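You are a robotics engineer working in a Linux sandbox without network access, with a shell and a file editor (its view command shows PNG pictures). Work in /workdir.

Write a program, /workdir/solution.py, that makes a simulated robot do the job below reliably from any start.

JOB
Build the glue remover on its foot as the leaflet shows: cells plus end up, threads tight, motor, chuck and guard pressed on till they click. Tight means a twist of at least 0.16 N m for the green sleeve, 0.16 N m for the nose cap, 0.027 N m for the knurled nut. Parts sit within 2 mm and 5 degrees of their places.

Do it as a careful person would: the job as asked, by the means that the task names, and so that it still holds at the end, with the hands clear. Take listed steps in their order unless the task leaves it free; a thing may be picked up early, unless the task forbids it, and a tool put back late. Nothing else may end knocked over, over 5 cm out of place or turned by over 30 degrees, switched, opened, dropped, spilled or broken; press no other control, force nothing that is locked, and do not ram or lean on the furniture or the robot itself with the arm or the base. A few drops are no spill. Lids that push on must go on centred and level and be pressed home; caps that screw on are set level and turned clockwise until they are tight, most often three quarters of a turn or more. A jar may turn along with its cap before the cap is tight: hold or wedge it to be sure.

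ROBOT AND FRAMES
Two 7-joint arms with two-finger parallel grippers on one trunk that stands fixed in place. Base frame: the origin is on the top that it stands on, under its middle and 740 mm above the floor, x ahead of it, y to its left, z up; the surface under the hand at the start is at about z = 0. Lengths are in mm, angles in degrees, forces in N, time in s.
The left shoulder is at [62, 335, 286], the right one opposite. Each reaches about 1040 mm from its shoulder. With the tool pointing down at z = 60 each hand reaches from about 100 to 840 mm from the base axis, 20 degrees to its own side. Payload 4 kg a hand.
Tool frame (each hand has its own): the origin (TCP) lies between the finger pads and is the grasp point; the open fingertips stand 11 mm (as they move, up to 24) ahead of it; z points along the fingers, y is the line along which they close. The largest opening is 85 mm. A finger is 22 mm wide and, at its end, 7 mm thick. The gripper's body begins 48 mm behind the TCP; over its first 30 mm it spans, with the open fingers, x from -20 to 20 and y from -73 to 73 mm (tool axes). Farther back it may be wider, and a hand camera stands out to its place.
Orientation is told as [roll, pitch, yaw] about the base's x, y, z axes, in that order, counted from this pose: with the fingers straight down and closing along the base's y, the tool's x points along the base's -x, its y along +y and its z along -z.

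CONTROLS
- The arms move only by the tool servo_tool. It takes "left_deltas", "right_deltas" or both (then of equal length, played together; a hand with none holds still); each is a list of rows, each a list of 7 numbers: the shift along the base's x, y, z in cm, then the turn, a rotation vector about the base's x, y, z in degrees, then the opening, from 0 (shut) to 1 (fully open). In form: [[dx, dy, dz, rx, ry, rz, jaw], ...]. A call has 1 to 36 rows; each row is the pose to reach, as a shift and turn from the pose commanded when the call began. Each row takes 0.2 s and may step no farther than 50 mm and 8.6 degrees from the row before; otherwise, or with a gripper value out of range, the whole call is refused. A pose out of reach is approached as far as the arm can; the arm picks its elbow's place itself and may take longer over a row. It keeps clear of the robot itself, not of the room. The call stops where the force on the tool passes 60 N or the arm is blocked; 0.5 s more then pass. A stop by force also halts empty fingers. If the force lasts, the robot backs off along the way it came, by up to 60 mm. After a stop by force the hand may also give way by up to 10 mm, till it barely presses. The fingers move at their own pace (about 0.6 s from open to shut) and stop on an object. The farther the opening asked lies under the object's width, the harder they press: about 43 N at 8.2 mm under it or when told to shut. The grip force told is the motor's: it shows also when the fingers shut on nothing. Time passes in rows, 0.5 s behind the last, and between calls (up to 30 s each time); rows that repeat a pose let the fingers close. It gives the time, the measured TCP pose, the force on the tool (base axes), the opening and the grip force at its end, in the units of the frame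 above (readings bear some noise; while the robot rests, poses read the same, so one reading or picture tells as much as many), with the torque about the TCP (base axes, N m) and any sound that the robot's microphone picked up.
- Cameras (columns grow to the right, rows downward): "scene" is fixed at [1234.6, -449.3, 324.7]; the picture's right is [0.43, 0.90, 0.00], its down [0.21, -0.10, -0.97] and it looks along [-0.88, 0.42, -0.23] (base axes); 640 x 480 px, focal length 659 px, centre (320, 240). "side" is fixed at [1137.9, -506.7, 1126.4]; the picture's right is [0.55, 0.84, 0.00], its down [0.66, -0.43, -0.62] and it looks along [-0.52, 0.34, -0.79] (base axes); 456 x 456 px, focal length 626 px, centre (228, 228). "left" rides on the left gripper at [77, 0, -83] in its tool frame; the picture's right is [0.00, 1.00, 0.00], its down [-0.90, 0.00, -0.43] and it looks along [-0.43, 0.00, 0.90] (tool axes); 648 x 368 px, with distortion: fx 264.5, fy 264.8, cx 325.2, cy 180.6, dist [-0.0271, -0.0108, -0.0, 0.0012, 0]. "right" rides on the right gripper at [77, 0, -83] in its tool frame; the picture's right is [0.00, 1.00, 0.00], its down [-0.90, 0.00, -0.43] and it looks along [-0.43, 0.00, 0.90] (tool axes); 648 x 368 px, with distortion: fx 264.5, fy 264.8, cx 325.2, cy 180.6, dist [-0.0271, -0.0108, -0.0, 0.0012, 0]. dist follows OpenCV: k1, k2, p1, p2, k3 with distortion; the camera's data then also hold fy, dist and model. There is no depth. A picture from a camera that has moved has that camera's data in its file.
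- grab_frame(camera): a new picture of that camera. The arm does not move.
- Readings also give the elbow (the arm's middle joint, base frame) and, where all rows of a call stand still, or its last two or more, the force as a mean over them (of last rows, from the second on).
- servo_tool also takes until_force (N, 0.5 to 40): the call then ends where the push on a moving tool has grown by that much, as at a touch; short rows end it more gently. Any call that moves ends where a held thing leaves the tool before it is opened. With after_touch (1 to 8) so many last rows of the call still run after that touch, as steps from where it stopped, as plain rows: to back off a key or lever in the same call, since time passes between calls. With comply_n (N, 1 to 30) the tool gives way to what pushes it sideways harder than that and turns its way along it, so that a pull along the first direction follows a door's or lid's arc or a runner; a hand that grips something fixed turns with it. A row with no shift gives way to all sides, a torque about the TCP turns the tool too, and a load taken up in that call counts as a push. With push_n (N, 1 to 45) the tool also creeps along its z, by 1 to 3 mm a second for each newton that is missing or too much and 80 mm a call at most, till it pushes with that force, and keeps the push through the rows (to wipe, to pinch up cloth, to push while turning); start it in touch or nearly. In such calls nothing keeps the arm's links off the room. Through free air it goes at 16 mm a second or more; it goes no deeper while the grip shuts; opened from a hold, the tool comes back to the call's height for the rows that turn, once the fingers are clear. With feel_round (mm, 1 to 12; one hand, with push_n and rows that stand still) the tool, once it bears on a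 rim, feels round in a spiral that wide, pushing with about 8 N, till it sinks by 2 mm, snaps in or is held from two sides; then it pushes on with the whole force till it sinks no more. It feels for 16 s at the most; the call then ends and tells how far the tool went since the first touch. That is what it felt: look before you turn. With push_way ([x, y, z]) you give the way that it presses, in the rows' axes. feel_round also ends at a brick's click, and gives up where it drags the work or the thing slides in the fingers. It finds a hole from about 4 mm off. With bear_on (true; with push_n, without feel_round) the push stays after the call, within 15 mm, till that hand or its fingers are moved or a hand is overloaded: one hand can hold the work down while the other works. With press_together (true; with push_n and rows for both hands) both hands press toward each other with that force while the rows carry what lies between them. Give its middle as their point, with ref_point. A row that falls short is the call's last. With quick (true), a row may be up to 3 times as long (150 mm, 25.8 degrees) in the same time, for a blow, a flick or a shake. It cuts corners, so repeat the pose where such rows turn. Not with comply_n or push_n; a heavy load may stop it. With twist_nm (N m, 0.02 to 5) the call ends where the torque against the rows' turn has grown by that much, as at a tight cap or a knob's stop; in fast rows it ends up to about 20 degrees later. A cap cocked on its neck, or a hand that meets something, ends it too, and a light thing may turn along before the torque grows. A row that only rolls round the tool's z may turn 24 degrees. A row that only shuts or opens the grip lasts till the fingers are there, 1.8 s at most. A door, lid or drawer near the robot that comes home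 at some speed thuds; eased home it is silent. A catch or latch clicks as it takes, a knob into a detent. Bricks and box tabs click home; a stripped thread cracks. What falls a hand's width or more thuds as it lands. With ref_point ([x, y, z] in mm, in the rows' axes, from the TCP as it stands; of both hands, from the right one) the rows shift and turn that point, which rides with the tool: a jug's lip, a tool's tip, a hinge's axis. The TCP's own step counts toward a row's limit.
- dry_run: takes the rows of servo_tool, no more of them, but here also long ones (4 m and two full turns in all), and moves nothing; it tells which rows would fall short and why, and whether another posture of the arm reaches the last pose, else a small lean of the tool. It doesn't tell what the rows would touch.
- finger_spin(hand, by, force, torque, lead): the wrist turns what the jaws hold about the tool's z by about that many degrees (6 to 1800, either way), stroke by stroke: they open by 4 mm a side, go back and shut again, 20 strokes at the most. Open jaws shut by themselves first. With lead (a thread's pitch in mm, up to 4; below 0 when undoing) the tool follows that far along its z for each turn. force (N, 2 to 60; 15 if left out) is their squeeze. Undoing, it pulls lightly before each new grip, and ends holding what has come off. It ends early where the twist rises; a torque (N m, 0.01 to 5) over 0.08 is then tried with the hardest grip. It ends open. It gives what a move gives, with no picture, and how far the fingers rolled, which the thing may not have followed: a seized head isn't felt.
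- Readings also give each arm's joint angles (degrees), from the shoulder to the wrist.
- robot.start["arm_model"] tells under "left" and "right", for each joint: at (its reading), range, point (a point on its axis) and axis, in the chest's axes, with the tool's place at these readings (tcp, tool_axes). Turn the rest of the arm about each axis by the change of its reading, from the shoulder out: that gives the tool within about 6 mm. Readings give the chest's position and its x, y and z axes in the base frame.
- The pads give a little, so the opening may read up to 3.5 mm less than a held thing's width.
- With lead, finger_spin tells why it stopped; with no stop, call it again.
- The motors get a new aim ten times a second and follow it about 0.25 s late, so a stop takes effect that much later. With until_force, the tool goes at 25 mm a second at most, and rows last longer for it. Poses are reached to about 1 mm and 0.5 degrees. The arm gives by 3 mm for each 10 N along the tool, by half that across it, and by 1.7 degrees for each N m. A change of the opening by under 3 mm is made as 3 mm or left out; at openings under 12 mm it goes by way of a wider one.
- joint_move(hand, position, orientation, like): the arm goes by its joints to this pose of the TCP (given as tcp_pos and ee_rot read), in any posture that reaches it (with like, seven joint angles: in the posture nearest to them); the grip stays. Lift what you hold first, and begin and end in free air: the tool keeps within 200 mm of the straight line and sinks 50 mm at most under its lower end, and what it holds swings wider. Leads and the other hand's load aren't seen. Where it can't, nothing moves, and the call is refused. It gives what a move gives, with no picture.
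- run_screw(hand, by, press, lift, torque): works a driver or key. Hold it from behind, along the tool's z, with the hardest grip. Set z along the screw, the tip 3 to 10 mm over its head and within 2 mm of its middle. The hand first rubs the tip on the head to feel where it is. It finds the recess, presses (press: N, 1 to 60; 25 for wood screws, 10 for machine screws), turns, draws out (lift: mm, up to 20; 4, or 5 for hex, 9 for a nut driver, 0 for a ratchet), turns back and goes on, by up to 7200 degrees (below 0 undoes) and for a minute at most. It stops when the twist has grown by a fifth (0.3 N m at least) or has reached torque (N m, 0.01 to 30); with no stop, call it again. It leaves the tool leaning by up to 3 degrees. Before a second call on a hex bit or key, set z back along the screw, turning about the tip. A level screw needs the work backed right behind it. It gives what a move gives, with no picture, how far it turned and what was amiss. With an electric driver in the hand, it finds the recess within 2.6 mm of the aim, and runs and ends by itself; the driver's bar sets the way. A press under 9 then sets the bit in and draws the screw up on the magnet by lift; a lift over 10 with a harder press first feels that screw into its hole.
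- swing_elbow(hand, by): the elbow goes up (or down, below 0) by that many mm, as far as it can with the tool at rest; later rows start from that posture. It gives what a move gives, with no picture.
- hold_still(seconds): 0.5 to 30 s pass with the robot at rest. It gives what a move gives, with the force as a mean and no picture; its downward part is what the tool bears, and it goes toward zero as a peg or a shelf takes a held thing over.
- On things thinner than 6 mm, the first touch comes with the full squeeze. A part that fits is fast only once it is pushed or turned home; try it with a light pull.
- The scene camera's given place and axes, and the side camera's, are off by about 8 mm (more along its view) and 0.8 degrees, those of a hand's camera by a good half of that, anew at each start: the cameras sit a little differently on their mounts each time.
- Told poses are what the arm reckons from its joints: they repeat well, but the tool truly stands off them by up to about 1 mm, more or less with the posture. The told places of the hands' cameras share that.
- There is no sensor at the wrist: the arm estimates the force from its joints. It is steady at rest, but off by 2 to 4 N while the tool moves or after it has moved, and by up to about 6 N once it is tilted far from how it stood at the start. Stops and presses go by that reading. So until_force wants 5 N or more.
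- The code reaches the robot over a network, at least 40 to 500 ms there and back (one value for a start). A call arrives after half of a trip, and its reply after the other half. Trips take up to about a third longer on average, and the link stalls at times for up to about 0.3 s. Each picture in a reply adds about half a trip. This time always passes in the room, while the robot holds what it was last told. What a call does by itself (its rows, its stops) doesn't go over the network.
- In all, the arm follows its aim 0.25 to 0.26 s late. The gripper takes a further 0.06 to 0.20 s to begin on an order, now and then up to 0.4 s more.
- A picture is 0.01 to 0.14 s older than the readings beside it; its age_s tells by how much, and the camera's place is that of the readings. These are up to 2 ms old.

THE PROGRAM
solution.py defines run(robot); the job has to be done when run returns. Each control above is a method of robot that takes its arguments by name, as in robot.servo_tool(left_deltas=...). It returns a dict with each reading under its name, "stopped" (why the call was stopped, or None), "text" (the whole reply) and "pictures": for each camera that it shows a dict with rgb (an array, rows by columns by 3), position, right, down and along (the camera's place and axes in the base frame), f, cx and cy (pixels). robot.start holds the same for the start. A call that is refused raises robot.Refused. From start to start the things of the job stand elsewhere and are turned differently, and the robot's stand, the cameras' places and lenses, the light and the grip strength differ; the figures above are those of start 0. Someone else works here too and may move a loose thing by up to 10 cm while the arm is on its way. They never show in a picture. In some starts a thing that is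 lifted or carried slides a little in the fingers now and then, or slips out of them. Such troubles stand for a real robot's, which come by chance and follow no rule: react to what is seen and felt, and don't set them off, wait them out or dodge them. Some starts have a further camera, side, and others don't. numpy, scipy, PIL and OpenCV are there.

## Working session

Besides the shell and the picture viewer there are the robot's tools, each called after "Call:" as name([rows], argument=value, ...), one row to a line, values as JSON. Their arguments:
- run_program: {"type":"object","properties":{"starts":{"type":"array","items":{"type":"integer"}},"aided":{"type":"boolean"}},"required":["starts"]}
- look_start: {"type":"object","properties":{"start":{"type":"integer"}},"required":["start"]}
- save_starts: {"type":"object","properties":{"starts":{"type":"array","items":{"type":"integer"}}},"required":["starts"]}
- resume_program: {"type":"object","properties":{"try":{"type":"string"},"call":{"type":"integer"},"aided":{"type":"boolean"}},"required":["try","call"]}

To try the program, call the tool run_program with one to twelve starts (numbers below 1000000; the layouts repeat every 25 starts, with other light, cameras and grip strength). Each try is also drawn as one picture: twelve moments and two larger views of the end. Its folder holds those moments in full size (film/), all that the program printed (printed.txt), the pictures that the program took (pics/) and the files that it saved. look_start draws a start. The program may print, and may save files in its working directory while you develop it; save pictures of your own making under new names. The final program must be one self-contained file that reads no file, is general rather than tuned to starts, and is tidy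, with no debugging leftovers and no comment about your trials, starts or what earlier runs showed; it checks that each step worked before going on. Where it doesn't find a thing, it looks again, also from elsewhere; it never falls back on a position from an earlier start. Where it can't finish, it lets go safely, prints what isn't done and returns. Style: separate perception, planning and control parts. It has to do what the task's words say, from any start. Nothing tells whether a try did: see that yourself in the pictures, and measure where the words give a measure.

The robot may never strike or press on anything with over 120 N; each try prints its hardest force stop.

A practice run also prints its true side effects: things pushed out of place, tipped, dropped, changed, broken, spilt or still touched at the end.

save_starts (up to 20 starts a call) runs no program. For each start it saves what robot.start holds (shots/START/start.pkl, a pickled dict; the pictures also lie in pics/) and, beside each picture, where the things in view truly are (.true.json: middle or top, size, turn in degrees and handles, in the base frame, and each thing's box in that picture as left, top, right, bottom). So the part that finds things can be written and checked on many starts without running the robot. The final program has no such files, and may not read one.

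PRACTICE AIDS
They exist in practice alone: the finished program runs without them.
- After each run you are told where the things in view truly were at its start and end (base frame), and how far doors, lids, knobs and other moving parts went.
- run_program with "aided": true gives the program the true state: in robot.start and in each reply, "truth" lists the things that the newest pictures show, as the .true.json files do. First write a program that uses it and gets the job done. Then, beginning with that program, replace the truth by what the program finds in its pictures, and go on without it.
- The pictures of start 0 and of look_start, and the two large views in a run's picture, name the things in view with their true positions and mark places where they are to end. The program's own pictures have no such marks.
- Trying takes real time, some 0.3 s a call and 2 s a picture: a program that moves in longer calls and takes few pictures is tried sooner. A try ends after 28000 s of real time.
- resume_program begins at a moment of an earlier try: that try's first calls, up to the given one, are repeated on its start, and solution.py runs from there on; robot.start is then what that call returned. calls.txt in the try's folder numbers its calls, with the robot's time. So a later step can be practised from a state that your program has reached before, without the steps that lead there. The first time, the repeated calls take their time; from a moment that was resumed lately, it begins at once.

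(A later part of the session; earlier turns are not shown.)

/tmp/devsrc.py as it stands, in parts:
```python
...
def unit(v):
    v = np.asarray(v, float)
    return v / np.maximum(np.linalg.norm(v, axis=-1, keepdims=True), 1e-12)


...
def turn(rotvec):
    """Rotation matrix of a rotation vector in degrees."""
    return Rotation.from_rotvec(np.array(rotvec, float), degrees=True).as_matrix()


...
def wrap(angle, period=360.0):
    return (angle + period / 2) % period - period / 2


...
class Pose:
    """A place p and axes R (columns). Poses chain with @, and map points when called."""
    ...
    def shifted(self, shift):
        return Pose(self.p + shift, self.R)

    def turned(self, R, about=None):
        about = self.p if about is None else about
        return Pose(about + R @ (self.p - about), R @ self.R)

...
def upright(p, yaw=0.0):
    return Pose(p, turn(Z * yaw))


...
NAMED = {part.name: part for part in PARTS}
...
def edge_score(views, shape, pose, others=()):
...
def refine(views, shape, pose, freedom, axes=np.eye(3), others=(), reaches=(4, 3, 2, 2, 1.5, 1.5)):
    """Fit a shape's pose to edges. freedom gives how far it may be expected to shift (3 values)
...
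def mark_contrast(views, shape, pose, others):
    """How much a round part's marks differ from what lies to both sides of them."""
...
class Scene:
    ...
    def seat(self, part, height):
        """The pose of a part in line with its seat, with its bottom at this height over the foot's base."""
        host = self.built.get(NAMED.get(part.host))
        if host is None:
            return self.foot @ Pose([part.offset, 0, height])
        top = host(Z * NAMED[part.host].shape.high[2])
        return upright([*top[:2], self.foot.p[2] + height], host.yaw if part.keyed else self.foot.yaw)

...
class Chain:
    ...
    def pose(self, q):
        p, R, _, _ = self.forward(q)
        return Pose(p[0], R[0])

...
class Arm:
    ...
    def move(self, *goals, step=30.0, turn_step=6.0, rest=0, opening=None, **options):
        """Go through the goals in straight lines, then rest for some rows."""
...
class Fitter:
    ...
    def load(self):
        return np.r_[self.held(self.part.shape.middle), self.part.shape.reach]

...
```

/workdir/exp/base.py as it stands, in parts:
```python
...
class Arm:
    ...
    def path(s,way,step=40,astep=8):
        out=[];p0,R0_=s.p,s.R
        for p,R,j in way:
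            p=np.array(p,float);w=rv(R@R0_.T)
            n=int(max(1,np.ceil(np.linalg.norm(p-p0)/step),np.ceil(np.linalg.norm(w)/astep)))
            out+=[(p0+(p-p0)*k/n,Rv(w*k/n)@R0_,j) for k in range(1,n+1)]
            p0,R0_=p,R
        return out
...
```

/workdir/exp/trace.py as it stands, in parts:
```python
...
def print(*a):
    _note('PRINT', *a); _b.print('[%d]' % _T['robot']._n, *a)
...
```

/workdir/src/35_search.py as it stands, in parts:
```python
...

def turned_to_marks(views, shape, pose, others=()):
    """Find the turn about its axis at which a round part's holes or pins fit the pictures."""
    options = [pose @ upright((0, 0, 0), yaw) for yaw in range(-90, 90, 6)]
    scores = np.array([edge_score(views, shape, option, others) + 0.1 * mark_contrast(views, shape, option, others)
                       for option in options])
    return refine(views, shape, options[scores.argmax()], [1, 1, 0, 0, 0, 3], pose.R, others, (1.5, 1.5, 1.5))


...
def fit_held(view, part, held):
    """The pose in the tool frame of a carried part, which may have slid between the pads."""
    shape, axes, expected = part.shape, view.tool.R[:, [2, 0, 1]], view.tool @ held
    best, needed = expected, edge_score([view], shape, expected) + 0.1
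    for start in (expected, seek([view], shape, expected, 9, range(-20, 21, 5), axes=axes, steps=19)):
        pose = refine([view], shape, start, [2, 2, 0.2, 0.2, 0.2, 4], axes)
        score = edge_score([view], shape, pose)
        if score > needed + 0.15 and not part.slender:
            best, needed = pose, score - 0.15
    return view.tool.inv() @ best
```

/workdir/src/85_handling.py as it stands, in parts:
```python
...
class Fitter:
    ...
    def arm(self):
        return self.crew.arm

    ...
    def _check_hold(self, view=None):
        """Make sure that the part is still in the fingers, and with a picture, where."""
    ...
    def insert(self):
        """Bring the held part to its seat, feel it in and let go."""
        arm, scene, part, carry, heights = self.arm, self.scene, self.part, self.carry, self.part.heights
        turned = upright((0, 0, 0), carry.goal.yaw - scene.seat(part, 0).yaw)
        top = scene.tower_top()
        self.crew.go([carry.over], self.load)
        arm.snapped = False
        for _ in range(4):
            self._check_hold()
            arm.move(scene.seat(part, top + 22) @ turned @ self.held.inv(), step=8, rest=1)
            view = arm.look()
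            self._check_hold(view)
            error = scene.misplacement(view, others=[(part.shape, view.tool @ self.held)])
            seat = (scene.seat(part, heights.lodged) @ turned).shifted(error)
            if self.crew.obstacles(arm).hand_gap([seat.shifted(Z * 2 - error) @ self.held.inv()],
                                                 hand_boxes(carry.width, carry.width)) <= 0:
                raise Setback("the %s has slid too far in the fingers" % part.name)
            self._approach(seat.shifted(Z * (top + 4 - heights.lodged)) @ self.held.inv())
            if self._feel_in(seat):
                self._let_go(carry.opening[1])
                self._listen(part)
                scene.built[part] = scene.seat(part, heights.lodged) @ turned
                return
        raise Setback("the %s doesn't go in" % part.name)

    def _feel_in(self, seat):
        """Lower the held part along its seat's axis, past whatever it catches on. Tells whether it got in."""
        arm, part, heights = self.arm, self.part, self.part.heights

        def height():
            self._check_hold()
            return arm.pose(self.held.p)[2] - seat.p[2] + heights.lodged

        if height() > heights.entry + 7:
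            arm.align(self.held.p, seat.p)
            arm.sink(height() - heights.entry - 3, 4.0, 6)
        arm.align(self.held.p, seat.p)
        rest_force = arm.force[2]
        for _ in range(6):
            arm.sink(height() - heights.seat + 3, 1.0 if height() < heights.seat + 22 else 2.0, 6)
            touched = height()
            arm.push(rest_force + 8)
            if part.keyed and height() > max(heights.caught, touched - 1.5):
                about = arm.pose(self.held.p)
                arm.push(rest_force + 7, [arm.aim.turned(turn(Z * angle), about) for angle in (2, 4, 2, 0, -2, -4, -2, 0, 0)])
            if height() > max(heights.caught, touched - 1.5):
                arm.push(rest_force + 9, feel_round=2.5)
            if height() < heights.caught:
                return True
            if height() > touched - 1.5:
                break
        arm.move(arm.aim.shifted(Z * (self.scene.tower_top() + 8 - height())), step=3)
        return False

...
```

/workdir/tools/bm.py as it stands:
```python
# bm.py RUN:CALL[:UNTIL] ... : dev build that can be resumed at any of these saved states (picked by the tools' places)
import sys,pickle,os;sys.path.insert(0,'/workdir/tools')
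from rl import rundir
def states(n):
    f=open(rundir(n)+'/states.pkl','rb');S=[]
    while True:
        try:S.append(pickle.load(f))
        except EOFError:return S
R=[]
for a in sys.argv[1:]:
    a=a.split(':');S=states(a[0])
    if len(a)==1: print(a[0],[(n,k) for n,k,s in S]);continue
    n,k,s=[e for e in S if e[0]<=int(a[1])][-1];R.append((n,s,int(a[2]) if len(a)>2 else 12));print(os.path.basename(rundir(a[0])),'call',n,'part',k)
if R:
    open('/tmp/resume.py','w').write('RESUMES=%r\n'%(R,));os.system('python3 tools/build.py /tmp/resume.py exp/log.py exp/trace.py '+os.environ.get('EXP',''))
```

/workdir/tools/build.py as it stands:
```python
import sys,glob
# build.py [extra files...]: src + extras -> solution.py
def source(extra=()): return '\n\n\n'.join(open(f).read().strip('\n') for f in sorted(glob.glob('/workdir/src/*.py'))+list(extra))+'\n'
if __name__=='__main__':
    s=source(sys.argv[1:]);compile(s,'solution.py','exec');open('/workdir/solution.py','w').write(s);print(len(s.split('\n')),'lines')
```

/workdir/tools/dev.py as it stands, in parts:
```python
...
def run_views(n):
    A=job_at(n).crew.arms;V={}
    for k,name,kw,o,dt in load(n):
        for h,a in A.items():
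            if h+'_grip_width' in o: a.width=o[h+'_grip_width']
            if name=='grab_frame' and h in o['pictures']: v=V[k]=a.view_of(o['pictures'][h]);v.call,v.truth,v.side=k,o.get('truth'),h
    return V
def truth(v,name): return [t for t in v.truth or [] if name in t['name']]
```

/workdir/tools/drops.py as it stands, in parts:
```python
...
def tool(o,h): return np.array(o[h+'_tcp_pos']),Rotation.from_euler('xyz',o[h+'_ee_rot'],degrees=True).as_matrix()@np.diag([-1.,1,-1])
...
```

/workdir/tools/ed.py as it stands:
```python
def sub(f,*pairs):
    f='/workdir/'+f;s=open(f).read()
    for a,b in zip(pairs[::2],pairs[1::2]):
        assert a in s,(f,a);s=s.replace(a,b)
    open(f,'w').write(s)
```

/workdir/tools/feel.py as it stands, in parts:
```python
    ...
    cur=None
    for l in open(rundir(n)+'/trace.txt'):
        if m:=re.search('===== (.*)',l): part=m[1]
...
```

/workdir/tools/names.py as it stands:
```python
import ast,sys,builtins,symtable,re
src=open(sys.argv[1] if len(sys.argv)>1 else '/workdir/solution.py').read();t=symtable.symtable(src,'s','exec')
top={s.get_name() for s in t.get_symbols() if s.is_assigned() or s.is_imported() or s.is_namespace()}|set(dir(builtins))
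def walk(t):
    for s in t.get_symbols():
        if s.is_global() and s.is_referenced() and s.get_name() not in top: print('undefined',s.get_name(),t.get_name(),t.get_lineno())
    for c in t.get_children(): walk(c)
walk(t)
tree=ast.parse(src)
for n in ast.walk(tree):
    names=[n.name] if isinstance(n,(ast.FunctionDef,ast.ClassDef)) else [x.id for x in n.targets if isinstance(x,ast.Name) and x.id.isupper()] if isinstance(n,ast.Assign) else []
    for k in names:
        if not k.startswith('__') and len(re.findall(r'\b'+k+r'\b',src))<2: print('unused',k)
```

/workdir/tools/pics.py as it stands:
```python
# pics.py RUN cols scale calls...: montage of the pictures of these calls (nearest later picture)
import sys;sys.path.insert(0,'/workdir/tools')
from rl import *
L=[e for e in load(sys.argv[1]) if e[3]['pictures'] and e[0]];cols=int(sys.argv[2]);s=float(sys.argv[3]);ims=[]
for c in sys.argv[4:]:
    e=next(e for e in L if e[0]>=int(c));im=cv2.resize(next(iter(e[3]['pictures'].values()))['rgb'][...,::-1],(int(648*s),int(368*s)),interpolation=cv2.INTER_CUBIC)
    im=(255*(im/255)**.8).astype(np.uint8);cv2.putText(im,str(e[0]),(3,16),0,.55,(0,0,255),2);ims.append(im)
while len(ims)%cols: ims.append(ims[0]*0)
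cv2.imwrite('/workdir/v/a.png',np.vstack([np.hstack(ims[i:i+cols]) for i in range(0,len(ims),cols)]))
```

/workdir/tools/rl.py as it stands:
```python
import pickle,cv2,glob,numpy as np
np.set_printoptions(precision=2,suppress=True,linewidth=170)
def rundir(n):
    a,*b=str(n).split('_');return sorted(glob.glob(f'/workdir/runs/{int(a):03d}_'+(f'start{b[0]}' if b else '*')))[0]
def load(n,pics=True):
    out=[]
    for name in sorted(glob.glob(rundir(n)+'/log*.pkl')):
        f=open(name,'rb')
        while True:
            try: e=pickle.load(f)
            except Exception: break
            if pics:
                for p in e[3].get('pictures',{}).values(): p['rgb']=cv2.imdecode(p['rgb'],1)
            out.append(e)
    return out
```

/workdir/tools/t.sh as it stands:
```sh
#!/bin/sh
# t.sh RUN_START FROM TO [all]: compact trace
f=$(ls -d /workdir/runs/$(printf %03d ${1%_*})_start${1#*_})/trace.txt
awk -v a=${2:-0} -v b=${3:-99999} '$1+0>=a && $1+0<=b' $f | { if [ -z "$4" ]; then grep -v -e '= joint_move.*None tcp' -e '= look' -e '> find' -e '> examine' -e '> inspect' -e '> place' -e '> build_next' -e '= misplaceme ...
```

```bash
cd /workdir && tools/t.sh 47_24 297 400 | cut -c1-200 | grep -v 'search(' | head -70
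```

```text
 297 0 ===== motor cup
 299 646 > calibrate(left)
 301 652 = fit_foot_freely((314.9,149.4,0.3)/up/y-90.0,[4]) -> (0.56,(321.4,151.8,2.7)/ax[-0.002,0.009,1.0]/y-89.3) 
 303 655 = fit_foot_freely((314.9,149.4,0.3)/up/y-90.0,[4]) -> (0.59,(324.0,154.1,-1.9)/ax[0.001,-0.01,1.0]/y-89.9) 
 306 660 = fit_foot_freely((314.9,149.4,0.3)/up/y-90.0,[4]) -> (0.55,(316.6,148.0,0.5)/ax[-0.001,0.004,1.0]/y-89.5) 
 310 668 = fit_foot_freely((314.9,149.4,0.3)/up/y-90.0,[4]) -> (0.61,(316.3,151.2,-0.7)/ax[0.004,0.0,1.0]/y-89.8) 
 314 676 = fit_foot_freely((314.9,149.4,0.3)/up/y-90.0,[4]) -> (0.58,(314.0,150.7,-0.7)/ax[0.006,-0.008,1.0]/y-90.2) 
 317 682 = fit_foot_freely((314.9,149.4,0.3)/up/y-90.0,[4]) -> (0.55,(314.4,150.8,0.1)/ax[0.008,0.002,1.0]/y-89.5) 
 317 682 < calibrate mount (-1.4,2.5,12.5) [0.06,-0.16,0.16] foot (314.9,150.8,0.3)/up/y-89.7 [11.0s]
 323 694 = identify(motor cup,[2],(453.1,531.3,0.3)/up/y-160.3) -> (0.68,(453.1,531.3,0.3)/up/y20.0,0.09) [1.9s]
 323 694 < examine -> True (453.1,531.3,0.3)/up/y20.0 [15.7s]
 323 694 = plan_toward_seat(motor cup,[2],0.60,True) True [3.1s]
 323 694 > take(motor cup,Carry(3.09 left w38.8 open[52.8,52.8] grasp(0.0,0.0,24.7)/ax[0.0,0.0,-1.0]/y60.0 goal(315.2,150.5,58.9)/up/y-89.3 above[-27,34,0,105,0,41,-53] over[35,19,0,127,0,34,-6]))
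 325 705 = play([3],52.80) tcp(453.1,531.2,84.5) F[1.5,-0.4,-0.3] w53.3 
 326 707 = play([8],uf=9) tcp(452.9,531.7,46.8) F[0.5,0.1,-0.1] w53.3 
 328 710 = play([8],uf=7) tcp(453.5,531.0,24.9) F[0.9,-1.2,0.5] w53.3 
 329 711 = play([3],0) tcp(453.3,531.5,25.0) F[0.8,-1.2,0.7] w39.2 
 330 711 = fit_gripped(motor cup,(453.5,531.5,0.3)/up/y20.0,[0]) -> (-0.0,-0.5,24.6)/ax[-0.003,-0.001,-1.0]/y59.9 
 331 712 = play([4]) tcp(453.4,531.7,32.8) F[0.9,-1.7,-0.3] w39.2 
 332 714 = play([5]) tcp(453.8,531.5,85.1) F[-0.7,-0.9,0.3] w39.2 
 332 714 < take held (-0.0,-0.5,24.6)/ax[-0.003,-0.001,-1.0]/y59.9 planned (0.0,0.0,24.7)/ax[0.0,0.0,-1.0]/y60.0 
 332 714 > insert()
 335 719 = play([2]) tcp(315.0,150.3,112.0) F[1.0,-2.0,-0.3] w38.5 
 336 719 = fit_held(motor cup,(-0.0,-0.5,24.6)/ax[-0.003,-0.001,-1.0]/y59.9) -> (-0.0,-0.5,24.6)/ax[-0.003,-0.001,-1.0]/y59.9 
 337 721 = play([4],uf=9) tcp(315.3,150.0,93.2) F[1.6,-1.6,0.2] w38.5 
 337 721 > _feel_in((315.8,150.6,58.5)/up/y-89.3)
 338 724 = play([14],uf=6) -> TOUCH12 tcp(315.4,150.0,85.8) F[1.3,-1.7,1.2] w38.5 
 339 726 = play([6],push_n=8.20) tcp(315.8,149.8,85.8) F[0.6,-1.0,6.3] w38.5 
 340 728 = play([9],push_n=7.20) tcp(315.5,149.5,85.3) F[-1.4,0.4,6.1] w38.5 
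 341 745 = play([6],push_n=9.20,feel_round=2.50) tcp(314.7,151.0,85.3) F[2.7,-6.2,7.3] w38.5 
 342 746 = play([5]) tcp(311.7,156.2,94.0) F[2.3,0.0,-1.7] w38.5 
 342 746 < _feel_in -> False 
 343 748 = play([3]) tcp(312.6,154.5,107.8) F[0.9,0.3,-1.4] w38.5 
 344 748 = fit_held(motor cup,(-0.0,-0.5,24.6)/ax[-0.003,-0.001,-1.0]/y59.9) -> (-0.0,-0.5,24.6)/ax[-0.003,-0.001,-1.0]/y59.9 
 345 749 = play([4],uf=9) tcp(312.9,154.4,89.5) F[0.8,-1.2,-0.2] w38.5 
 345 749 > _feel_in((316.0,150.2,58.2)/up/y-89.3)
 346 750 = play([2]) tcp(315.2,150.8,89.6) F[0.6,-0.6,0.3] w38.5 
 347 751 = play([2]) tcp(315.8,149.5,89.6) F[0.6,-0.2,0.2] w38.5 
 348 753 = play([10],uf=6) -> TOUCH6 tcp(316.6,149.4,88.2) F[1.1,-0.2,0.2] w38.5 
 349 755 = play([6],push_n=8.20) tcp(316.8,149.3,88.1) F[1.3,0.2,7.7] w38.5 
 350 757 = play([9],push_n=7.20) tcp(316.8,148.6,88.3) F[2.0,0.1,7.7] w38.5 
 351 774 = play([6],push_n=9.20,feel_round=2.50) tcp(312.2,146.3,85.2) F[8.2,0.9,7.1] w38.5 
 352 775 = play([6],uf=6) -> TOUCH4 tcp(312.4,146.4,85.1) F[1.4,-0.3,1.8] w38.5 
 353 777 = play([6],push_n=8.20) tcp(312.9,146.2,85.0) F[1.8,0.8,8.9] w38.5 
 354 779 = play([9],push_n=7.20) tcp(312.9,146.3,85.0) F[0.1,0.7,7.7] w38.5 
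 355 796 = play([6],push_n=9.20,feel_round=2.50) tcp(315.2,145.0,85.3) F[-0.8,3.4,8.7] w38.5 
 356 798 = play([4]) tcp(316.2,143.6,94.4) F[0.5,-1.9,-0.8] w38.5 
 356 798 < _feel_in -> False 
 357 799 = play([3]) tcp(315.9,148.3,109.3) F[0.3,0.0,0.0] w38.2 
 358 799 = fit_held(motor cup,(-0.0,-0.5,24.6)/ax[-0.003,-0.001,-1.0]/y59.9) -> (-0.0,-0.5,24.6)/ax[-0.003,-0.001,-1.0]/y59.9 
 359 800 = play([4],uf=9) tcp(316.4,148.0,90.7) F[1.4,-0.5,1.6] w38.2 
 359 800 > _feel_in((315.6,150.2,58.4)/up/y-89.3)
 360 801 = play([2]) tcp(314.8,149.7,90.8) F[1.4,-0.3,0.6] w38.2 
 361 802 = play([2]) tcp(314.9,149.6,90.8) F[1.4,-0.3,0.6] w38.2 
 362 803 = play([2]) tcp(315.4,150.0,90.4) F[1.5,-0.4,-0.4] w38.2 
 363 806 = play([11],uf=6) -> TOUCH8 tcp(315.4,150.0,86.2) F[1.2,0.9,0.7] w38.2 
 364 807 = play([6],push_n=7.60) tcp(315.6,149.8,86.2) F[0.2,1.6,8.4] w38.2 
 365 810 = play([9],push_n=6.60) tcp(316.1,149.9,86.2) F[-1.0,0.5,7.2] w38.2 
 366 826 = play([6],push_n=8.60,feel_round=2.50) -> stopped in row 6 (left hand): the force on the tool passed its limit at 60 N (the readings are from after the stop); the commanded pose is now the m
 367 828 = play([4]) tcp(316.9,150.0,97.4) F[0.8,-0.4,1.2] w38.2 
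 367 828 < _feel_in -> False 
 368 829 = play([3]) tcp(316.1,150.1,111.9) F[0.3,-0.2,1.4] w38.2 
 369 829 = fit_held(motor cup,(-0.0,-0.5,24.6)/ax[-0.003,-0.001,-1.0]/y59.9) -> (-0.0,-0.5,24.6)/ax[-0.003,-0.001,-1.0]/y59.9 
 370 830 = play([4],uf=9) tcp(316.0,149.9,93.3) F[1.5,0.2,2.2] w38.2 
 370 830 > _feel_in((316.0,150.4,58.3)/up/y-89.3)
 371 833 = play([14],uf=6) -> TOUCH11 tcp(316.4,149.2,86.1) F[1.3,-0.4,2.5] w38.2 
 372 835 = play([6],push_n=10.20) tcp(316.7,149.0,86.1) F[0.4,0.4,10.0] w38.2 
 373 837 = play([9],push_n=9.20) tcp(316.6,148.9,86.1) F[-0.7,-0.4,8.7] w38.2 
 374 854 = play([6],push_n=11.20,feel_round=2.50) tcp(316.0,146.2,85.0) F[1.5,-0.1,6.9] w38.2 
 375 856 = play([5]) tcp(314.6,147.0,95.0) F[0.4,-1.3,-0.8] w38.2 
```

```bash
cd /workdir && python3 tools/pics.py 46_32 2 1 636 643 658 661 && python3 - <<'E'
exec(open('/workdir/tools/dev.py').read())
for k,name,kw,o,dt in load('46_32'):
    if k>700: break
    t=[t for t in o.get('truth') or [] if 'chuck' in t['name']]
    if k>=636 and (name=='grab_frame' or o.get('heard')): print(k,name,o.get('heard'),[(x['centre'],x['tilt']) for x in t], len(o.get('truth') or []))
    if k in(648,649,650): print(k,o['text'][:600])
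E
```

```text
636 grab_frame None [] 0
643 grab_frame None [] 0
648 clock: 1580.7
left_tcp_pos: [327.2, 69.0, 125.9]
left_ee_rot: [29.4, 90.0, 89.5]
left_wrist_force: [2.7, -0.2, -2.8]
left_wrist_torque: [-0.22, 0.35, -0.21]
left_grip_width: 11.2
left_gripper_force: 45.1
left_joint angles: [-27.9, 79.2, -39.3, 105.0, -34.3, 64.9, 149.6]
left_elbow: [420.9, 528.9, 368.0]
right_tcp_pos: [322.6, -328.7, 587.9]
right_ee_rot: [2.4, 17.9, -172.2]
right_wrist_force: [1.7, 2.2, 1.7]
right_wrist_torque: [-0.25, 0.38, -0.29]
right_grip_width: 71.3
right_gripper_force: 0.2
right_joint angles: [0.4, -12.1, 0.3, 66.1, 0.1, 107.9, 7.3]
right_elbow: [-27.9, -335.9, 696.9]
le
649 clock: 1582.5
left_tcp_pos: [326.8, 69.5, 111.0]
left_ee_rot: [-167.7, 89.8, -107.7]
left_wrist_force: [4.5, 2.0, 9.0]
left_mean force: [3.12, 0.74, 0.81]
left_wrist_torque: [-0.18, 0.38, -0.28]
left_grip_width: 11.2
left_gripper_force: 44.5
left_joint angles: [-27.7, 81.5, -38.7, 103.8, -33.4, 64.9, 150.4]
left_elbow: [424.8, 529.0, 352.1]
right_tcp_pos: [322.5, -328.7, 587.9]
right_ee_rot: [2.4, 18.0, -172.2]
right_wrist_force: [1.8, 2.2, 1.7]
right_mean force: [1.77, 2.13, 1.69]
right_wrist_torque: [-0.25, 0.4, -0.29]
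right_grip_width: 71.3
right_gripper_force: 0.1
right_joint angles: [0.4,
650 clock: 1584.6
left_tcp_pos: [326.7, 69.6, 111.1]
left_ee_rot: [-168.9, 89.8, -108.9]
left_wrist_force: [3.0, 0.4, -1.9]
left_mean force: [3.15, 0.37, -1.67]
left_wrist_torque: [-0.17, 0.35, -0.32]
left_grip_width: 25.7
left_gripper_force: 0.0
left_joint angles: [-27.8, 81.5, -38.8, 103.8, -33.3, 64.9, 150.3]
left_elbow: [424.8, 529.0, 352.1]
right_tcp_pos: [322.6, -328.7, 587.9]
right_ee_rot: [2.4, 17.9, -172.2]
right_wrist_force: [1.7, 2.2, 1.8]
right_mean force: [1.81, 2.14, 1.69]
right_wrist_torque: [-0.24, 0.38, -0.28]
right_grip_width: 71.3
right_gripper_force: 0.0
right_joint angles: [0.
658 grab_frame None [] 0
661 grab_frame None [] 0
664 grab_frame None [] 0
667 grab_frame None [] 0
669 grab_frame None [] 0
672 grab_frame None [] 0
675 grab_frame None [] 0
678 grab_frame None [] 0
680 grab_frame None [] 0
682 grab_frame None [] 0
685 grab_frame None [] 0
688 grab_frame None [] 0
690 grab_frame None [] 0
692 grab_frame None [] 0
694 grab_frame None [] 0
696 grab_frame None [] 0
699 grab_frame None [] 0
```

View /workdir/v/a.png

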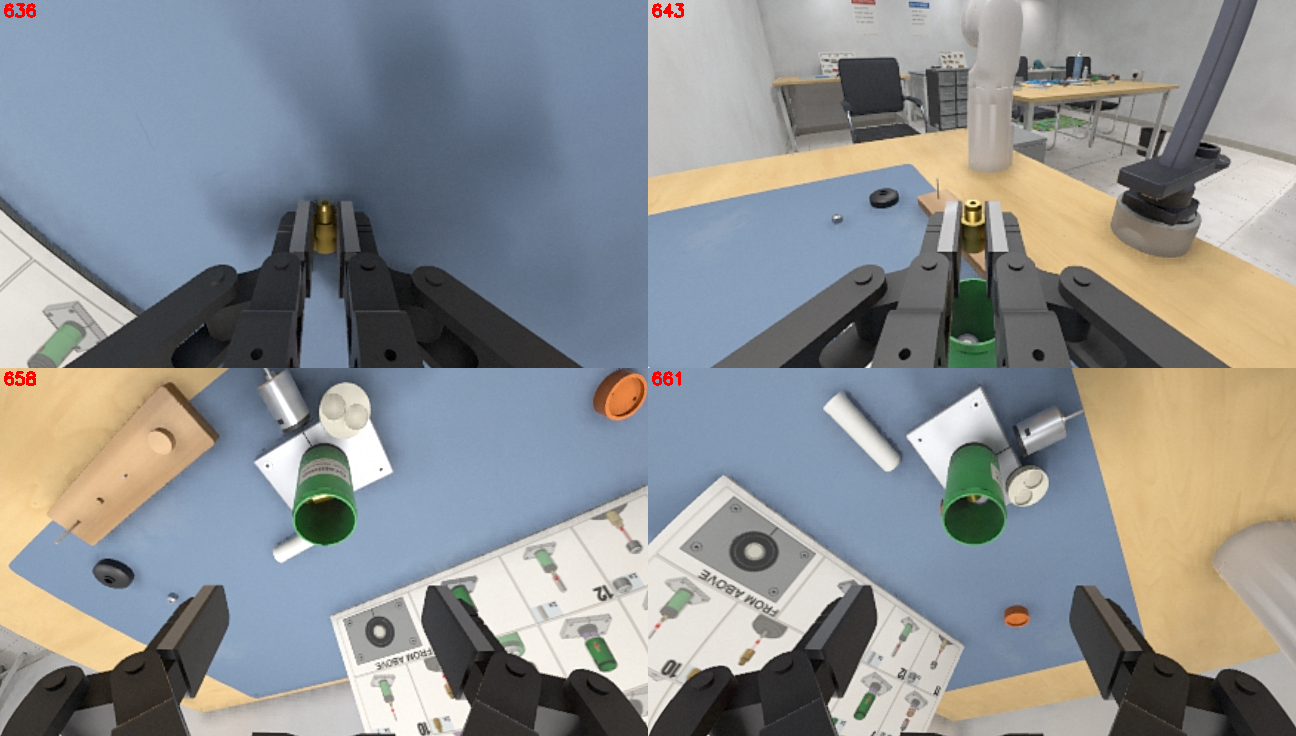

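```bash
cd /workdir && tools/t.sh 47_24 375 423 | cut -c1-200 | grep -v 'search(' | head -60; python3 - <<'E'
exec(open('/workdir/tools/dev.py').read())
for k,name,kw,o,dt in load('47_24'):
    if name=='grab_frame' and k>=317: print(k,[(x['name'][-5:],x['centre'],x['tilt'],x['yaw']) for x in o.get('truth') or [] if any(w in x['name'] for w in('cup','board','bridge'))])
E
python3 tools/pics.py 47_24 2 1 317 336 344 370
```

```text
 375 856 = play([5]) tcp(314.6,147.0,95.0) F[0.4,-1.3,-0.8] w38.2 
 375 856 < _feel_in -> False 
 375 856 PRINT Setback: the motor cup doesn't go in
 375 856 > recover()
 375 856 > set_down((453.5,531.5,0.3)/up/y20.0,[-27.35,34.34,-0.06,105.1,0.05,40.57,-52.74],52.80)
 376 857 = play([3]) tcp(314.5,146.7,130.3) F[0.2,-0.2,2.2] w38.2 
 379 862 = fit_held(motor cup,(-0.0,-0.5,24.6)/ax[-0.003,-0.001,-1.0]/y59.9) -> (-0.0,-0.5,24.6)/ax[-0.003,-0.001,-1.0]/y59.9 
 380 865 = play([12],uf=9) tcp(453.8,531.4,29.9) F[0.7,-0.7,0.7] w38.2 
 381 867 = play([13],uf=5) -> TOUCH8 tcp(454.3,531.6,26.6) F[1.1,-0.8,1.1] w38.2 
 382 868 = play([3],52.80) tcp(454.3,531.6,26.5) F[1.2,-0.6,0.4] w52.9 
 383 870 = play([6]) tcp(453.6,531.4,56.5) F[-0.4,-2.6,1.3] w52.9 
 383 870 ===== motor cup
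 383 870 > review()
 383 870 > verify(round board)
 383 870 > sits(round board,57,1.60)
 384 872 = play([3],85.00) tcp(453.8,531.5,56.4) F[-0.4,-2.6,1.2] w85.0 
 388 879 = measure(round board,[2],[57.0,59.5,62.0]) -> (0.65,(315.9,150.8,57.9)/ax[0.009,0.004,1.0]/y-89.2) 
 388 879 < inspect -> True (0.1,0.9,57.6)/ax[-0.003,0.009,1.0]/y0.5 
 388 879 < sits -> True 
 388 879 < verify -> True 
 394 889 = identify(motor cup,[2],(453.6,531.7,0.3)/up/y32.8) -> (0.66,(453.6,531.7,0.3)/up/y32.9,0.07) 
 394 889 < examine -> True (453.6,531.7,0.3)/up/y32.9 [2.8s]
 394 889 = plan_toward_seat(motor cup,[2],0.60,True) True [2.9s]
 394 889 > take(motor cup,Carry(3.06 left w38.8 open[52.8,52.8] grasp(0.0,0.0,24.7)/ax[0.0,0.0,-1.0]/y45.0 goal(315.2,150.5,58.9)/up/y-89.3 above[-27,34,0,105,0,41,-51] over[35,19,0,127,0,34,9]))
 396 898 = play([3],52.80) tcp(453.6,531.3,85.4) F[1.0,0.0,1.6] w52.9 
 397 900 = play([8],uf=9) tcp(453.4,531.5,46.6) F[0.3,-0.5,1.9] w52.9 
 399 902 = play([8],uf=7) tcp(453.6,531.7,24.7) F[-1.1,-0.9,1.2] w52.9 
 400 904 = play([3],0) tcp(453.5,531.6,24.9) F[-1.2,-1.0,1.4] w38.2 
 401 904 = fit_gripped(motor cup,(453.9,531.6,0.3)/up/y32.9,[0]) -> (-0.2,-0.3,24.4)/ax[0.005,0.001,-1.0]/y45.0 
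 402 905 = play([5]) tcp(453.7,531.6,33.1) F[-0.9,-0.6,0.7] w38.2 
 403 907 = play([5]) tcp(453.6,531.6,84.9) F[2.1,-2.4,0.0] w38.2 
 403 907 < take held (-0.2,-0.3,24.4)/ax[0.005,0.001,-1.0]/y45.0 planned (0.0,0.0,24.7)/ax[0.0,0.0,-1.0]/y45.0 
 403 907 > insert()
 406 913 = play([2]) tcp(315.5,150.9,111.4) F[1.8,1.1,0.8] w38.2 
 407 913 = fit_held(motor cup,(-0.2,-0.3,24.4)/ax[0.005,0.001,-1.0]/y45.0) -> (-0.2,-0.3,24.4)/ax[0.005,0.001,-1.0]/y45.0 
 408 915 = play([4],uf=9) tcp(315.5,150.5,93.1) F[-0.6,-0.8,0.8] w38.2 
 408 915 > _feel_in((315.6,150.3,58.4)/up/y-89.3)
 409 916 = play([2]) tcp(315.5,149.4,93.0) F[-0.8,-0.9,1.2] w38.2 
 410 916 = play([2]) tcp(315.5,150.6,92.9) F[-0.7,-0.9,1.4] w38.2 
 411 918 = play([2]) tcp(315.5,150.5,92.9) F[-0.7,-0.8,1.4] w38.2 
 412 921 = play([14],uf=6) -> TOUCH14 tcp(315.7,150.3,83.0) F[0.4,0.0,2.3] w38.2 
 413 923 = play([6],push_n=9.40) tcp(315.9,150.2,83.0) F[-0.4,0.4,7.1] w38.2 
 413 923 < _feel_in -> True 
 414 925 = play([3],52.80) tcp(315.8,150.2,83.0) F[0.4,0.2,1.8] w52.9 
 415 926 = play([5]) tcp(315.9,150.3,110.7) F[1.1,0.4,2.2] w52.9 
 415 926 > sits(motor cup,58.60,1.60)
 416 928 = play([3],85.00) tcp(316.0,150.2,110.7) F[1.1,0.5,2.1] w85.0 
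 421 936 = measure(motor cup,[2],[58.6,61.1]) -> (0.68,(315.8,150.7,59.4)/ax[0.0,-0.006,1.0]/y-86.8) 
 421 936 < inspect -> True (0.1,0.9,59.1)/ax[0.006,0.0,1.0]/y2.9 
 421 936 < sits -> True 
 421 936 > stand_clear()
 421 936 > recover()
 422 937 = play([3],85.00) tcp(300.5,127.8,142.2) F[0.6,-1.2,-0.6] w85.0 
 423 941 PRINT Not built: motor,green sleeve,nose cap,brass chuck,steel rod,knurled nut,rod guard
317 [('ridge', [315.0, 149.0, 57.0], 0, -90.0), ('board', [316.0, 149.0, 59.0], 0, -90.0), ('r cup', [455.0, 530.0, 8.0], 0, 21.0)]
320 [('ridge', [315.0, 149.0, 57.0], 0, -90.0), ('board', [316.0, 149.0, 59.0], 0, -90.0), ('r cup', [455.0, 530.0, 8.0], 0, 21.0)]
323 [('ridge', [315.0, 149.0, 57.0], 0, -90.0), ('board', [316.0, 149.0, 59.0], 0, -90.0), ('r cup', [455.0, 530.0, 8.0], 0, 21.0)]
327 [('ridge', [315.0, 149.0, 57.0], 0, -90.0), ('board', [316.0, 149.0, 59.0], 0, -90.0), ('r cup', [455.0, 530.0, 8.0], 0, 21.0)]
330 [('ridge', [315.0, 149.0, 57.0], 0, -90.0), ('board', [316.0, 149.0, 59.0], 0, -90.0), ('r cup', [454.0, 530.0, 8.0], 0, 21.0)]
336 [('ridge', [315.0, 149.0, 57.0], 0, -90.0), ('board', [316.0, 149.0, 59.0], 0, -90.0), ('r cup', [315.0, 150.0, 95.0], 0, -80.0)]
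344 [('ridge', [313.0, 150.0, 57.0], 14, -90.0), ('board', [312.0, 149.0, 59.0], 14, -91.0), ('r cup', [312.0, 154.0, 91.0], 3, -79.0)]
358 [('ridge', [315.0, 150.0, 57.0], 0, -89.0), ('board', [315.0, 151.0, 59.0], 0, -89.0), ('r cup', [315.0, 148.0, 92.0], 0, -76.0)]
369 [('ridge', [315.0, 150.0, 57.0], 0, -90.0), ('board', [316.0, 149.0, 59.0], 0, -91.0), ('r cup', [316.0, 150.0, 94.0], 2, -75.0)]
379 [('ridge', [315.0, 150.0, 57.0], 0, -89.0), ('board', [316.0, 150.0, 59.0], 0, -90.0), ('r cup', [453.0, 530.0, 67.0], 2, 35.0)]
386 [('ridge', [315.0, 150.0, 57.0], 0, -89.0), ('board', [316.0, 150.0, 59.0], 0, -90.0), ('r cup', [455.0, 530.0, 8.0], 0, 35.0)]
388 [('ridge', [315.0, 150.0, 57.0], 0, -89.0), ('board', [316.0, 150.0, 59.0], 0, -90.0), ('r cup', [455.0, 530.0, 8.0], 0, 35.0)]
391 [('ridge', [315.0, 150.0, 57.0], 0, -89.0), ('board', [316.0, 150.0, 59.0], 0, -90.0), ('r cup', [455.0, 530.0, 8.0], 0, 35.0)]
394 [('ridge', [315.0, 150.0, 57.0], 0, -89.0), ('board', [316.0, 150.0, 59.0], 0, -90.0), ('r cup', [455.0, 530.0, 8.0], 0, 35.0)]
398 [('ridge', [315.0, 150.0, 57.0], 0, -89.0), ('board', [316.0, 150.0, 59.0], 0, -90.0), ('r cup', [455.0, 530.0, 8.0], 0, 35.0)]
401 [('ridge', [315.0, 150.0, 57.0], 0, -89.0), ('board', [316.0, 150.0, 59.0], 0, -90.0), ('r cup', [454.0, 530.0, 8.0], 0, 34.0)]
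407 [('ridge', [315.0, 150.0, 57.0], 0, -89.0), ('board', [316.0, 150.0, 59.0], 0, -90.0), ('r cup', [315.0, 150.0, 94.0], 0, -88.0)]
419 [('ridge', [315.0, 150.0, 57.0], 0, -89.0), ('board', [316.0, 150.0, 59.0], 0, -90.0), ('r cup', [315.0, 150.0, 66.0], 0, -88.0)]
421 [('ridge', [315.0, 150.0, 57.0], 0, -89.0), ('board', [316.0, 150.0, 59.0], 0, -90.0), ('r cup', [315.0, 150.0, 66.0], 0, -88.0)]
```

View /workdir/v/a.png

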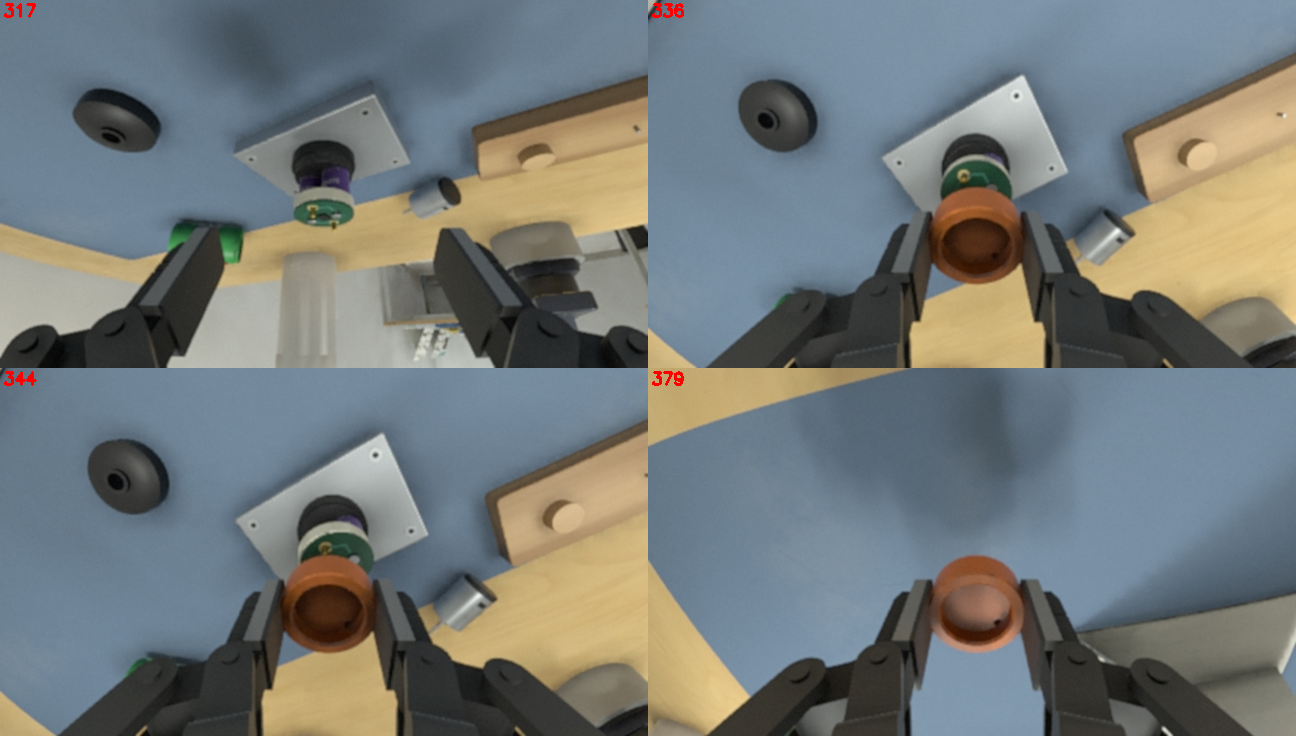

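```bash
cd /workdir && cat tools/feel.py; python3 tools/feel.py 036 037 039 2>&1 | tail -20; cat > /tmp/t1.py <<'E'
exec(open('/workdir/tools/dev.py').read())
import re,glob
for run in ['47_24','36_0','36_7','37_12','37_16','37_17','37_20','37_21','37_22']:
    V=run_views(run);out=[]
    for line in open(rundir(run)+'/trace.txt'):
        m=re.match(r'\s*(\d+)\s+\d+\s+= fit_held\((motor cup|round board|contact bridge), \((.*?)\)/ax\[(.*?)\]/y(.*?)\)',line)
        if not m: continue
        k,part=int(m[1]),NAMED[m[2]];v=V[k];ax=unit(eval('['+m[4]+']'));yw=float(m[5])
        x=np.array([np.cos(np.radians(yw)),np.sin(np.radians(yw)),0]);x[2]=-(x@ax)/ax[2];x=unit(x)
        P=v.tool@Pose(eval(m[3]),np.array([x,np.cross(ax,x),ax]).T);t=truth(v,m[2])
        A=np.arange(-24,25,3);e=np.array([edge_score([v],part.shape,P@upright((0,0,0),a)) for a in A]);c=np.array([mark_contrast([v],part.shape,P@upright((0,0,0),a),()) for a in A])
        s=e+.1*c;b=s.argmax();Q=refine([v],part.shape,P@upright((0,0,0),A[b]),[.3,.3,0,0,0,3],P.R,(),(1.5,1.5,1.5))
        print(run,k,m[2][-5:],'true %s'%(t and '%.1f'%wrap(t[0]['yaw']-P.yaw,180)),'best',A[b],'ref %.1f'%wrap(Q.yaw-P.yaw),'s0 %.3f lead %.3f c %.2f c0 %.2f'%(s[8],s[b]-s[8],c[b],c[8]),'lead far %.3f'%(s[b]-s[np.abs(A-A[b])>8].max()))
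E
OMP_NUM_THREADS=1 python3 /tmp/t1.py
```

```text
# feel.py RUN...: what each insertion needed
exec(open('/workdir/tools/insp.py').read().split("if __name__")[0])
S=collections.defaultdict(list)
for n in runs_of(sys.argv[1:]):
    cur=None
    for l in open(rundir(n)+'/trace.txt'):
        if m:=re.search('===== (.*)',l): part=m[1]
        if '> _feel_in' in l: cur=''
        elif cur is not None and 'feel_round' in l: cur+='F'
        elif cur is not None and 'play([9]' in l and 'push_n' in l: cur+='t'
        elif cur is not None and 'push_n' in l: cur+='p'
        elif '< _feel_in' in l: S[part].append((cur+('' if 'True' in l else '!'),n));cur=None
for p in PARTS: v=S[p.name];print('%-15s'%p.name,sum(c=='p' for c,_ in v),'of',len(v),' '.join('%s:%s'%(n,c) for c,n in v if c!='p'))
first cell      21 of 26 037_16:pF 037_18:pF 039_25:pF 039_27:pF 039_32:pF
second cell     22 of 26 037_19:pp 037_22:pF 039_22:pF 039_27:pF
contact bridge  20 of 27 037_16:pp 037_18:pp 037_19:pp 037_8:ppF! 037_8:ppF 039_28:pp 039_32:ppF
round board     24 of 25 037_16:pp
motor cup       22 of 24 037_17:ppF 039_33:ppF
motor           23 of 23 
green sleeve    21 of 24 037_12:pp 039_27:pp 039_29:pF
nose cap        23 of 24 039_32:pF
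brass chuck     16 of 24 037_15:pF 037_8:pF 039_23:pF 039_25:pF 039_27:pF 039_29:pFpF! 039_29:pF 039_30:pF
steel rod       18 of 18 
knurled nut     11 of 22 036_0:pF 037_12:pF 037_16:pF! 037_16:pF! 037_16:pF 037_17:pF! 037_17:pF 037_19:pF! 037_19:pF 037_8:pFpF 039_33:pF
rod guard       11 of 20 036_0:pF 037_14:pF! 037_15:pF 037_18:pF 037_20:pF! 037_20:pF 037_8:pF 039_23:pF! 039_26:pp
47_24 336 r cup true 9.1 best 9 ref 7.3 s0 0.587 lead 0.147 c 0.88 c0 0.00 lead far 0.087
47_24 344 r cup true 10.3 best 9 ref 7.6 s0 0.645 lead 0.117 c 0.76 c0 0.00 lead far 0.067
47_24 358 r cup true 14.3 best 15 ref 13.5 s0 0.590 lead 0.059 c 0.49 c0 0.12 lead far 0.055
47_24 369 r cup true 14.3 best 15 ref 11.9 s0 0.618 lead 0.147 c 0.98 c0 0.00 lead far 0.105
47_24 379 r cup true 14.9 best 12 ref 13.4 s0 0.798 lead 0.120 c 2.00 c0 0.74 lead far 0.120
47_24 407 r cup true 1.4 best -3 ref -2.8 s0 0.699 lead 0.025 c 0.84 c0 0.72 lead far 0.095
36_0 139 ridge true -0.1 best 0 ref 0.3 s0 0.729 lead 0.000 c 0.00 c0 0.00 lead far 0.255
36_0 172 board true -0.7 best 0 ref -0.5 s0 1.064 lead 0.000 c 4.33 c0 4.33 lead far 0.327
36_0 206 r cup true -0.5 best 0 ref -0.7 s0 0.875 lead 0.000 c 1.46 c0 1.46 lead far 0.188
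36_7 132 ridge true -0.1 best 0 ref 0.2 s0 0.709 lead 0.000 c 0.00 c0 0.00 lead far 0.230
36_7 169 board true 0.4 best 0 ref -0.0 s0 0.996 lead 0.000 c 2.76 c0 2.76 lead far 0.332
36_7 201 r cup true 1.2 best 3 ref 0.6 s0 0.876 lead 0.009 c 2.07 c0 1.99 lead far 0.268
37_12 125 ridge true -0.3 best 0 ref -0.3 s0 0.754 lead 0.000 c 0.00 c0 0.00 lead far 0.196
37_12 156 board true -0.1 best 0 ref -0.1 s0 0.955 lead 0.000 c 2.79 c0 2.79 lead far 0.341
37_12 184 r cup true 0.1 best 0 ref 0.2 s0 0.826 lead 0.000 c 1.74 c0 1.74 lead far 0.130
37_16 107 ridge true -0.3 best 0 ref -0.1 s0 0.722 lead 0.000 c 0.00 c0 0.00 lead far 0.259
37_16 143 board true 0.2 best 0 ref -0.0 s0 0.915 lead 0.000 c 2.21 c0 2.21 lead far 0.347
37_16 173 r cup true -0.6 best 0 ref 0.5 s0 0.854 lead 0.000 c 1.84 c0 1.84 lead far 0.144
37_17 129 ridge true 0.3 best 0 ref 0.0 s0 0.681 lead 0.000 c 0.00 c0 0.00 lead far 0.248
37_17 163 board true -0.1 best 0 ref -0.0 s0 1.222 lead 0.000 c 4.84 c0 4.84 lead far 0.580
37_17 198 r cup true 17.0 best 15 ref 14.8 s0 0.602 lead 0.105 c 0.74 c0 0.12 lead far 0.092
37_20 113 ridge true -0.1 best 0 ref -0.2 s0 0.663 lead 0.000 c 0.00 c0 0.00 lead far 0.213
37_20 143 board true 0.2 best 0 ref 0.1 s0 0.941 lead 0.000 c 2.53 c0 2.53 lead far 0.350
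37_20 173 r cup true -2.0 best -3 ref -3.6 s0 0.741 lead 0.022 c 1.65 c0 1.41 lead far 0.076
37_21 139 ridge true 0.3 best 0 ref 0.0 s0 0.704 lead 0.000 c 0.00 c0 0.00 lead far 0.272
37_21 175 board true 0.3 best 0 ref 0.0 s0 0.965 lead 0.000 c 2.73 c0 2.73 lead far 0.337
37_21 207 r cup true 1.1 best 0 ref 0.3 s0 0.910 lead 0.000 c 2.43 c0 2.43 lead far 0.244
37_22 130 ridge true 0.1 best 0 ref 0.1 s0 0.716 lead 0.000 c 0.00 c0 0.00 lead far 0.270
37_22 164 board true 0.3 best 0 ref 0.0 s0 1.045 lead 0.000 c 3.51 c0 3.51 lead far 0.452
37_22 197 r cup true -0.8 best 0 ref 0.9 s0 0.903 lead 0.000 c 1.84 c0 1.84 lead far 0.255
```

```bash
cd /workdir && python3 - <<'E'
import sys;sys.path.insert(0,'/workdir/tools')
from ed import sub
sub('src/35_search.py',
'''def turned_to_marks(views, shape, pose, others=()):
    """Find the turn about its axis at which a round part's holes or pins fit the pictures."""
    options = [pose @ upright((0, 0, 0), yaw) for yaw in range(-90, 90, 6)]
    scores = np.array([edge_score(views, shape, option, others) + 0.1 * mark_contrast(views, shape, option, others)
                       for option in options])
    return refine(views, shape, options[scores.argmax()], [1, 1, 0, 0, 0, 3], pose.R, others, (1.5, 1.5, 1.5))
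''','''def turned_to_marks(views, shape, pose, others=(), turns=range(-90, 90, 6), needed_lead=0.0):
    """Find the turn about its axis at which a round part's holes or pins fit the pictures."""
    def score(option):
        return edge_score(views, shape, option, others) + 0.1 * mark_contrast(views, shape, option, others)

    best = max((pose @ upright((0, 0, 0), yaw) for yaw in turns), key=score)
    if score(best) < score(pose) + needed_lead:
        return pose
    return refine(views, shape, best, [1, 1, 0, 0, 0, 3], pose.R, others, (1.5, 1.5, 1.5))
''',
'''            best, needed = pose, score - 0.15
    return''','''            best, needed = pose, score - 0.15
    if part.keyed:
        best = turned_to_marks([view], shape, best, (), range(-30, 31, 3), 0.04)
    return''',
'''which may have slid between the pads."""''','''which may have slid or turned between the pads."""''')
sub('src/85_handling.py',
'''        for _ in range(4):
            self._check_hold()
            arm.move(scene.seat(part, top + 22)''','''        for twist in (0, 0, 6, -6):
            self._check_hold()
            arm.move(scene.seat(part, top + 22)''',
"seat = (scene.seat(part, heights.lodged) @ turned).shifted(error)","seat = (scene.seat(part, heights.lodged) @ turned).shifted(error).turned(turn(Z * twist * part.keyed))",
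'''            if height() < heights.caught:
                return True
            if height() > touched - 1.5:
''','''            if heights.seat - 6 < height() < heights.caught:
                return True
            if height() > touched - 1.5 or height() < heights.caught:
''')
E
python3 tools/names.py; python3 tools/bm.py 39_31:826:10
```

```text
undefined experiment lambda 2811
2821 lines
039_start31 call 826 part 9
```

Call:
resume_program(try="039_start31", call=826, aided=true)

```text
start 31: the program ran to its end; ended at 3670 s after 688 calls; force stops 1, the hardest at 60 N; side effects: none; picture: runs/049_start31/film.png
truly, at the start (base frame, mm): purple cell middle [389.0, -147.0, 18.0], turned 77.0 degrees; purple cell middle [230.0, -132.0, 18.0], turned -7.0 degrees; contact bridge middle [448.0, 133.0, 8.0], turned -47.0 degrees; round board middle [635.0, -73.0, 27.0], turned -27.0 degrees; motor cup middle [459.0, -156.0, 8.0], turned -58.0 degrees; steel rod middle [778.0, -145.0, 28.0], turned -27.0 degrees; silver motor middle [290.0, -73.0, 14.0], turned 48.0 degrees; green sleeve middle [231.0, -253.0, 23.0], turned -176.0 degrees; nose cap middle [555.0, 30.0, 10.0], turned 91.0 degrees; brass chuck middle [751.0, -84.0, 6.0], turned 15.0 degrees; knurled nut middle [496.0, -184.0, 6.0], turned 168.0 degrees; rod guard middle [480.0, 39.0, 10.0], turned -150.0 degrees; leaflet middle [590.0, 315.0, 133.0], turned 3.0 degrees; parts block middle [702.0, -107.0, 13.0], turned -27.0 degrees
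truly, at the end (base frame, mm): purple cell middle [491.0, -35.0, 36.0], turned -157.0 degrees; purple cell middle [510.0, -35.0, 36.0], turned -56.0 degrees; contact bridge middle [500.0, -35.0, 57.0], turned 180.0 degrees; round board middle [501.0, -35.0, 59.0], turned 0.0 degrees; motor cup middle [501.0, -35.0, 66.0], turned 0.0 degrees; steel rod middle [502.0, 18.0, 1.0], turned 62.0 degrees; silver motor middle [501.0, -35.0, 95.0], turned -22.0 degrees; green sleeve middle [500.0, -35.0, 61.0], turned -171.0 degrees; nose cap middle [500.0, -35.0, 104.0], turned -155.0 degrees; brass chuck middle [594.0, -166.0, 6.0], turned -125.0 degrees; knurled nut middle [496.0, -184.0, 6.0], turned 168.0 degrees; rod guard middle [399.0, 110.0, 10.0], turned -119.0 degrees
[868] Setback: the steel rod doesn't sit right
[902] Setback: there is no way to take hold of the steel rod
[909] Setback: there is no way to take hold of the steel rod
[916] Setback: there is no way to take hold of the steel rod
[949] Setback: the fingers shut to 0.0 mm on the steel rod
[1019] Setback: the steel rod doesn't sit right
[1056] Setback: the right arm was stopped on its way: stopped (right hand): the held thing left the tool; the commanded pose is now the measured one
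[1057] While putting a part back: the steel rod slipped out of the fingers
[1128] Setback: the steel rod doesn't sit right
[1169] Setback: the steel rod slipped out of the fingers
[1217] Setback: the steel rod doesn't sit right
[1298] Setback: the steel rod doesn't sit right
[1390] Setback: the steel rod doesn't sit right
[1476] Setback: the steel rod doesn't sit right
[1503] Setback: there is no way to take hold of the steel rod
[1511] Setback: there is no way to take hold of the steel rod
[1511] Giving up: too many setbacks
[1514] Not built: steel rod, knurled nut, rod guard
clock 3670 calls 1514 cpu 354
```

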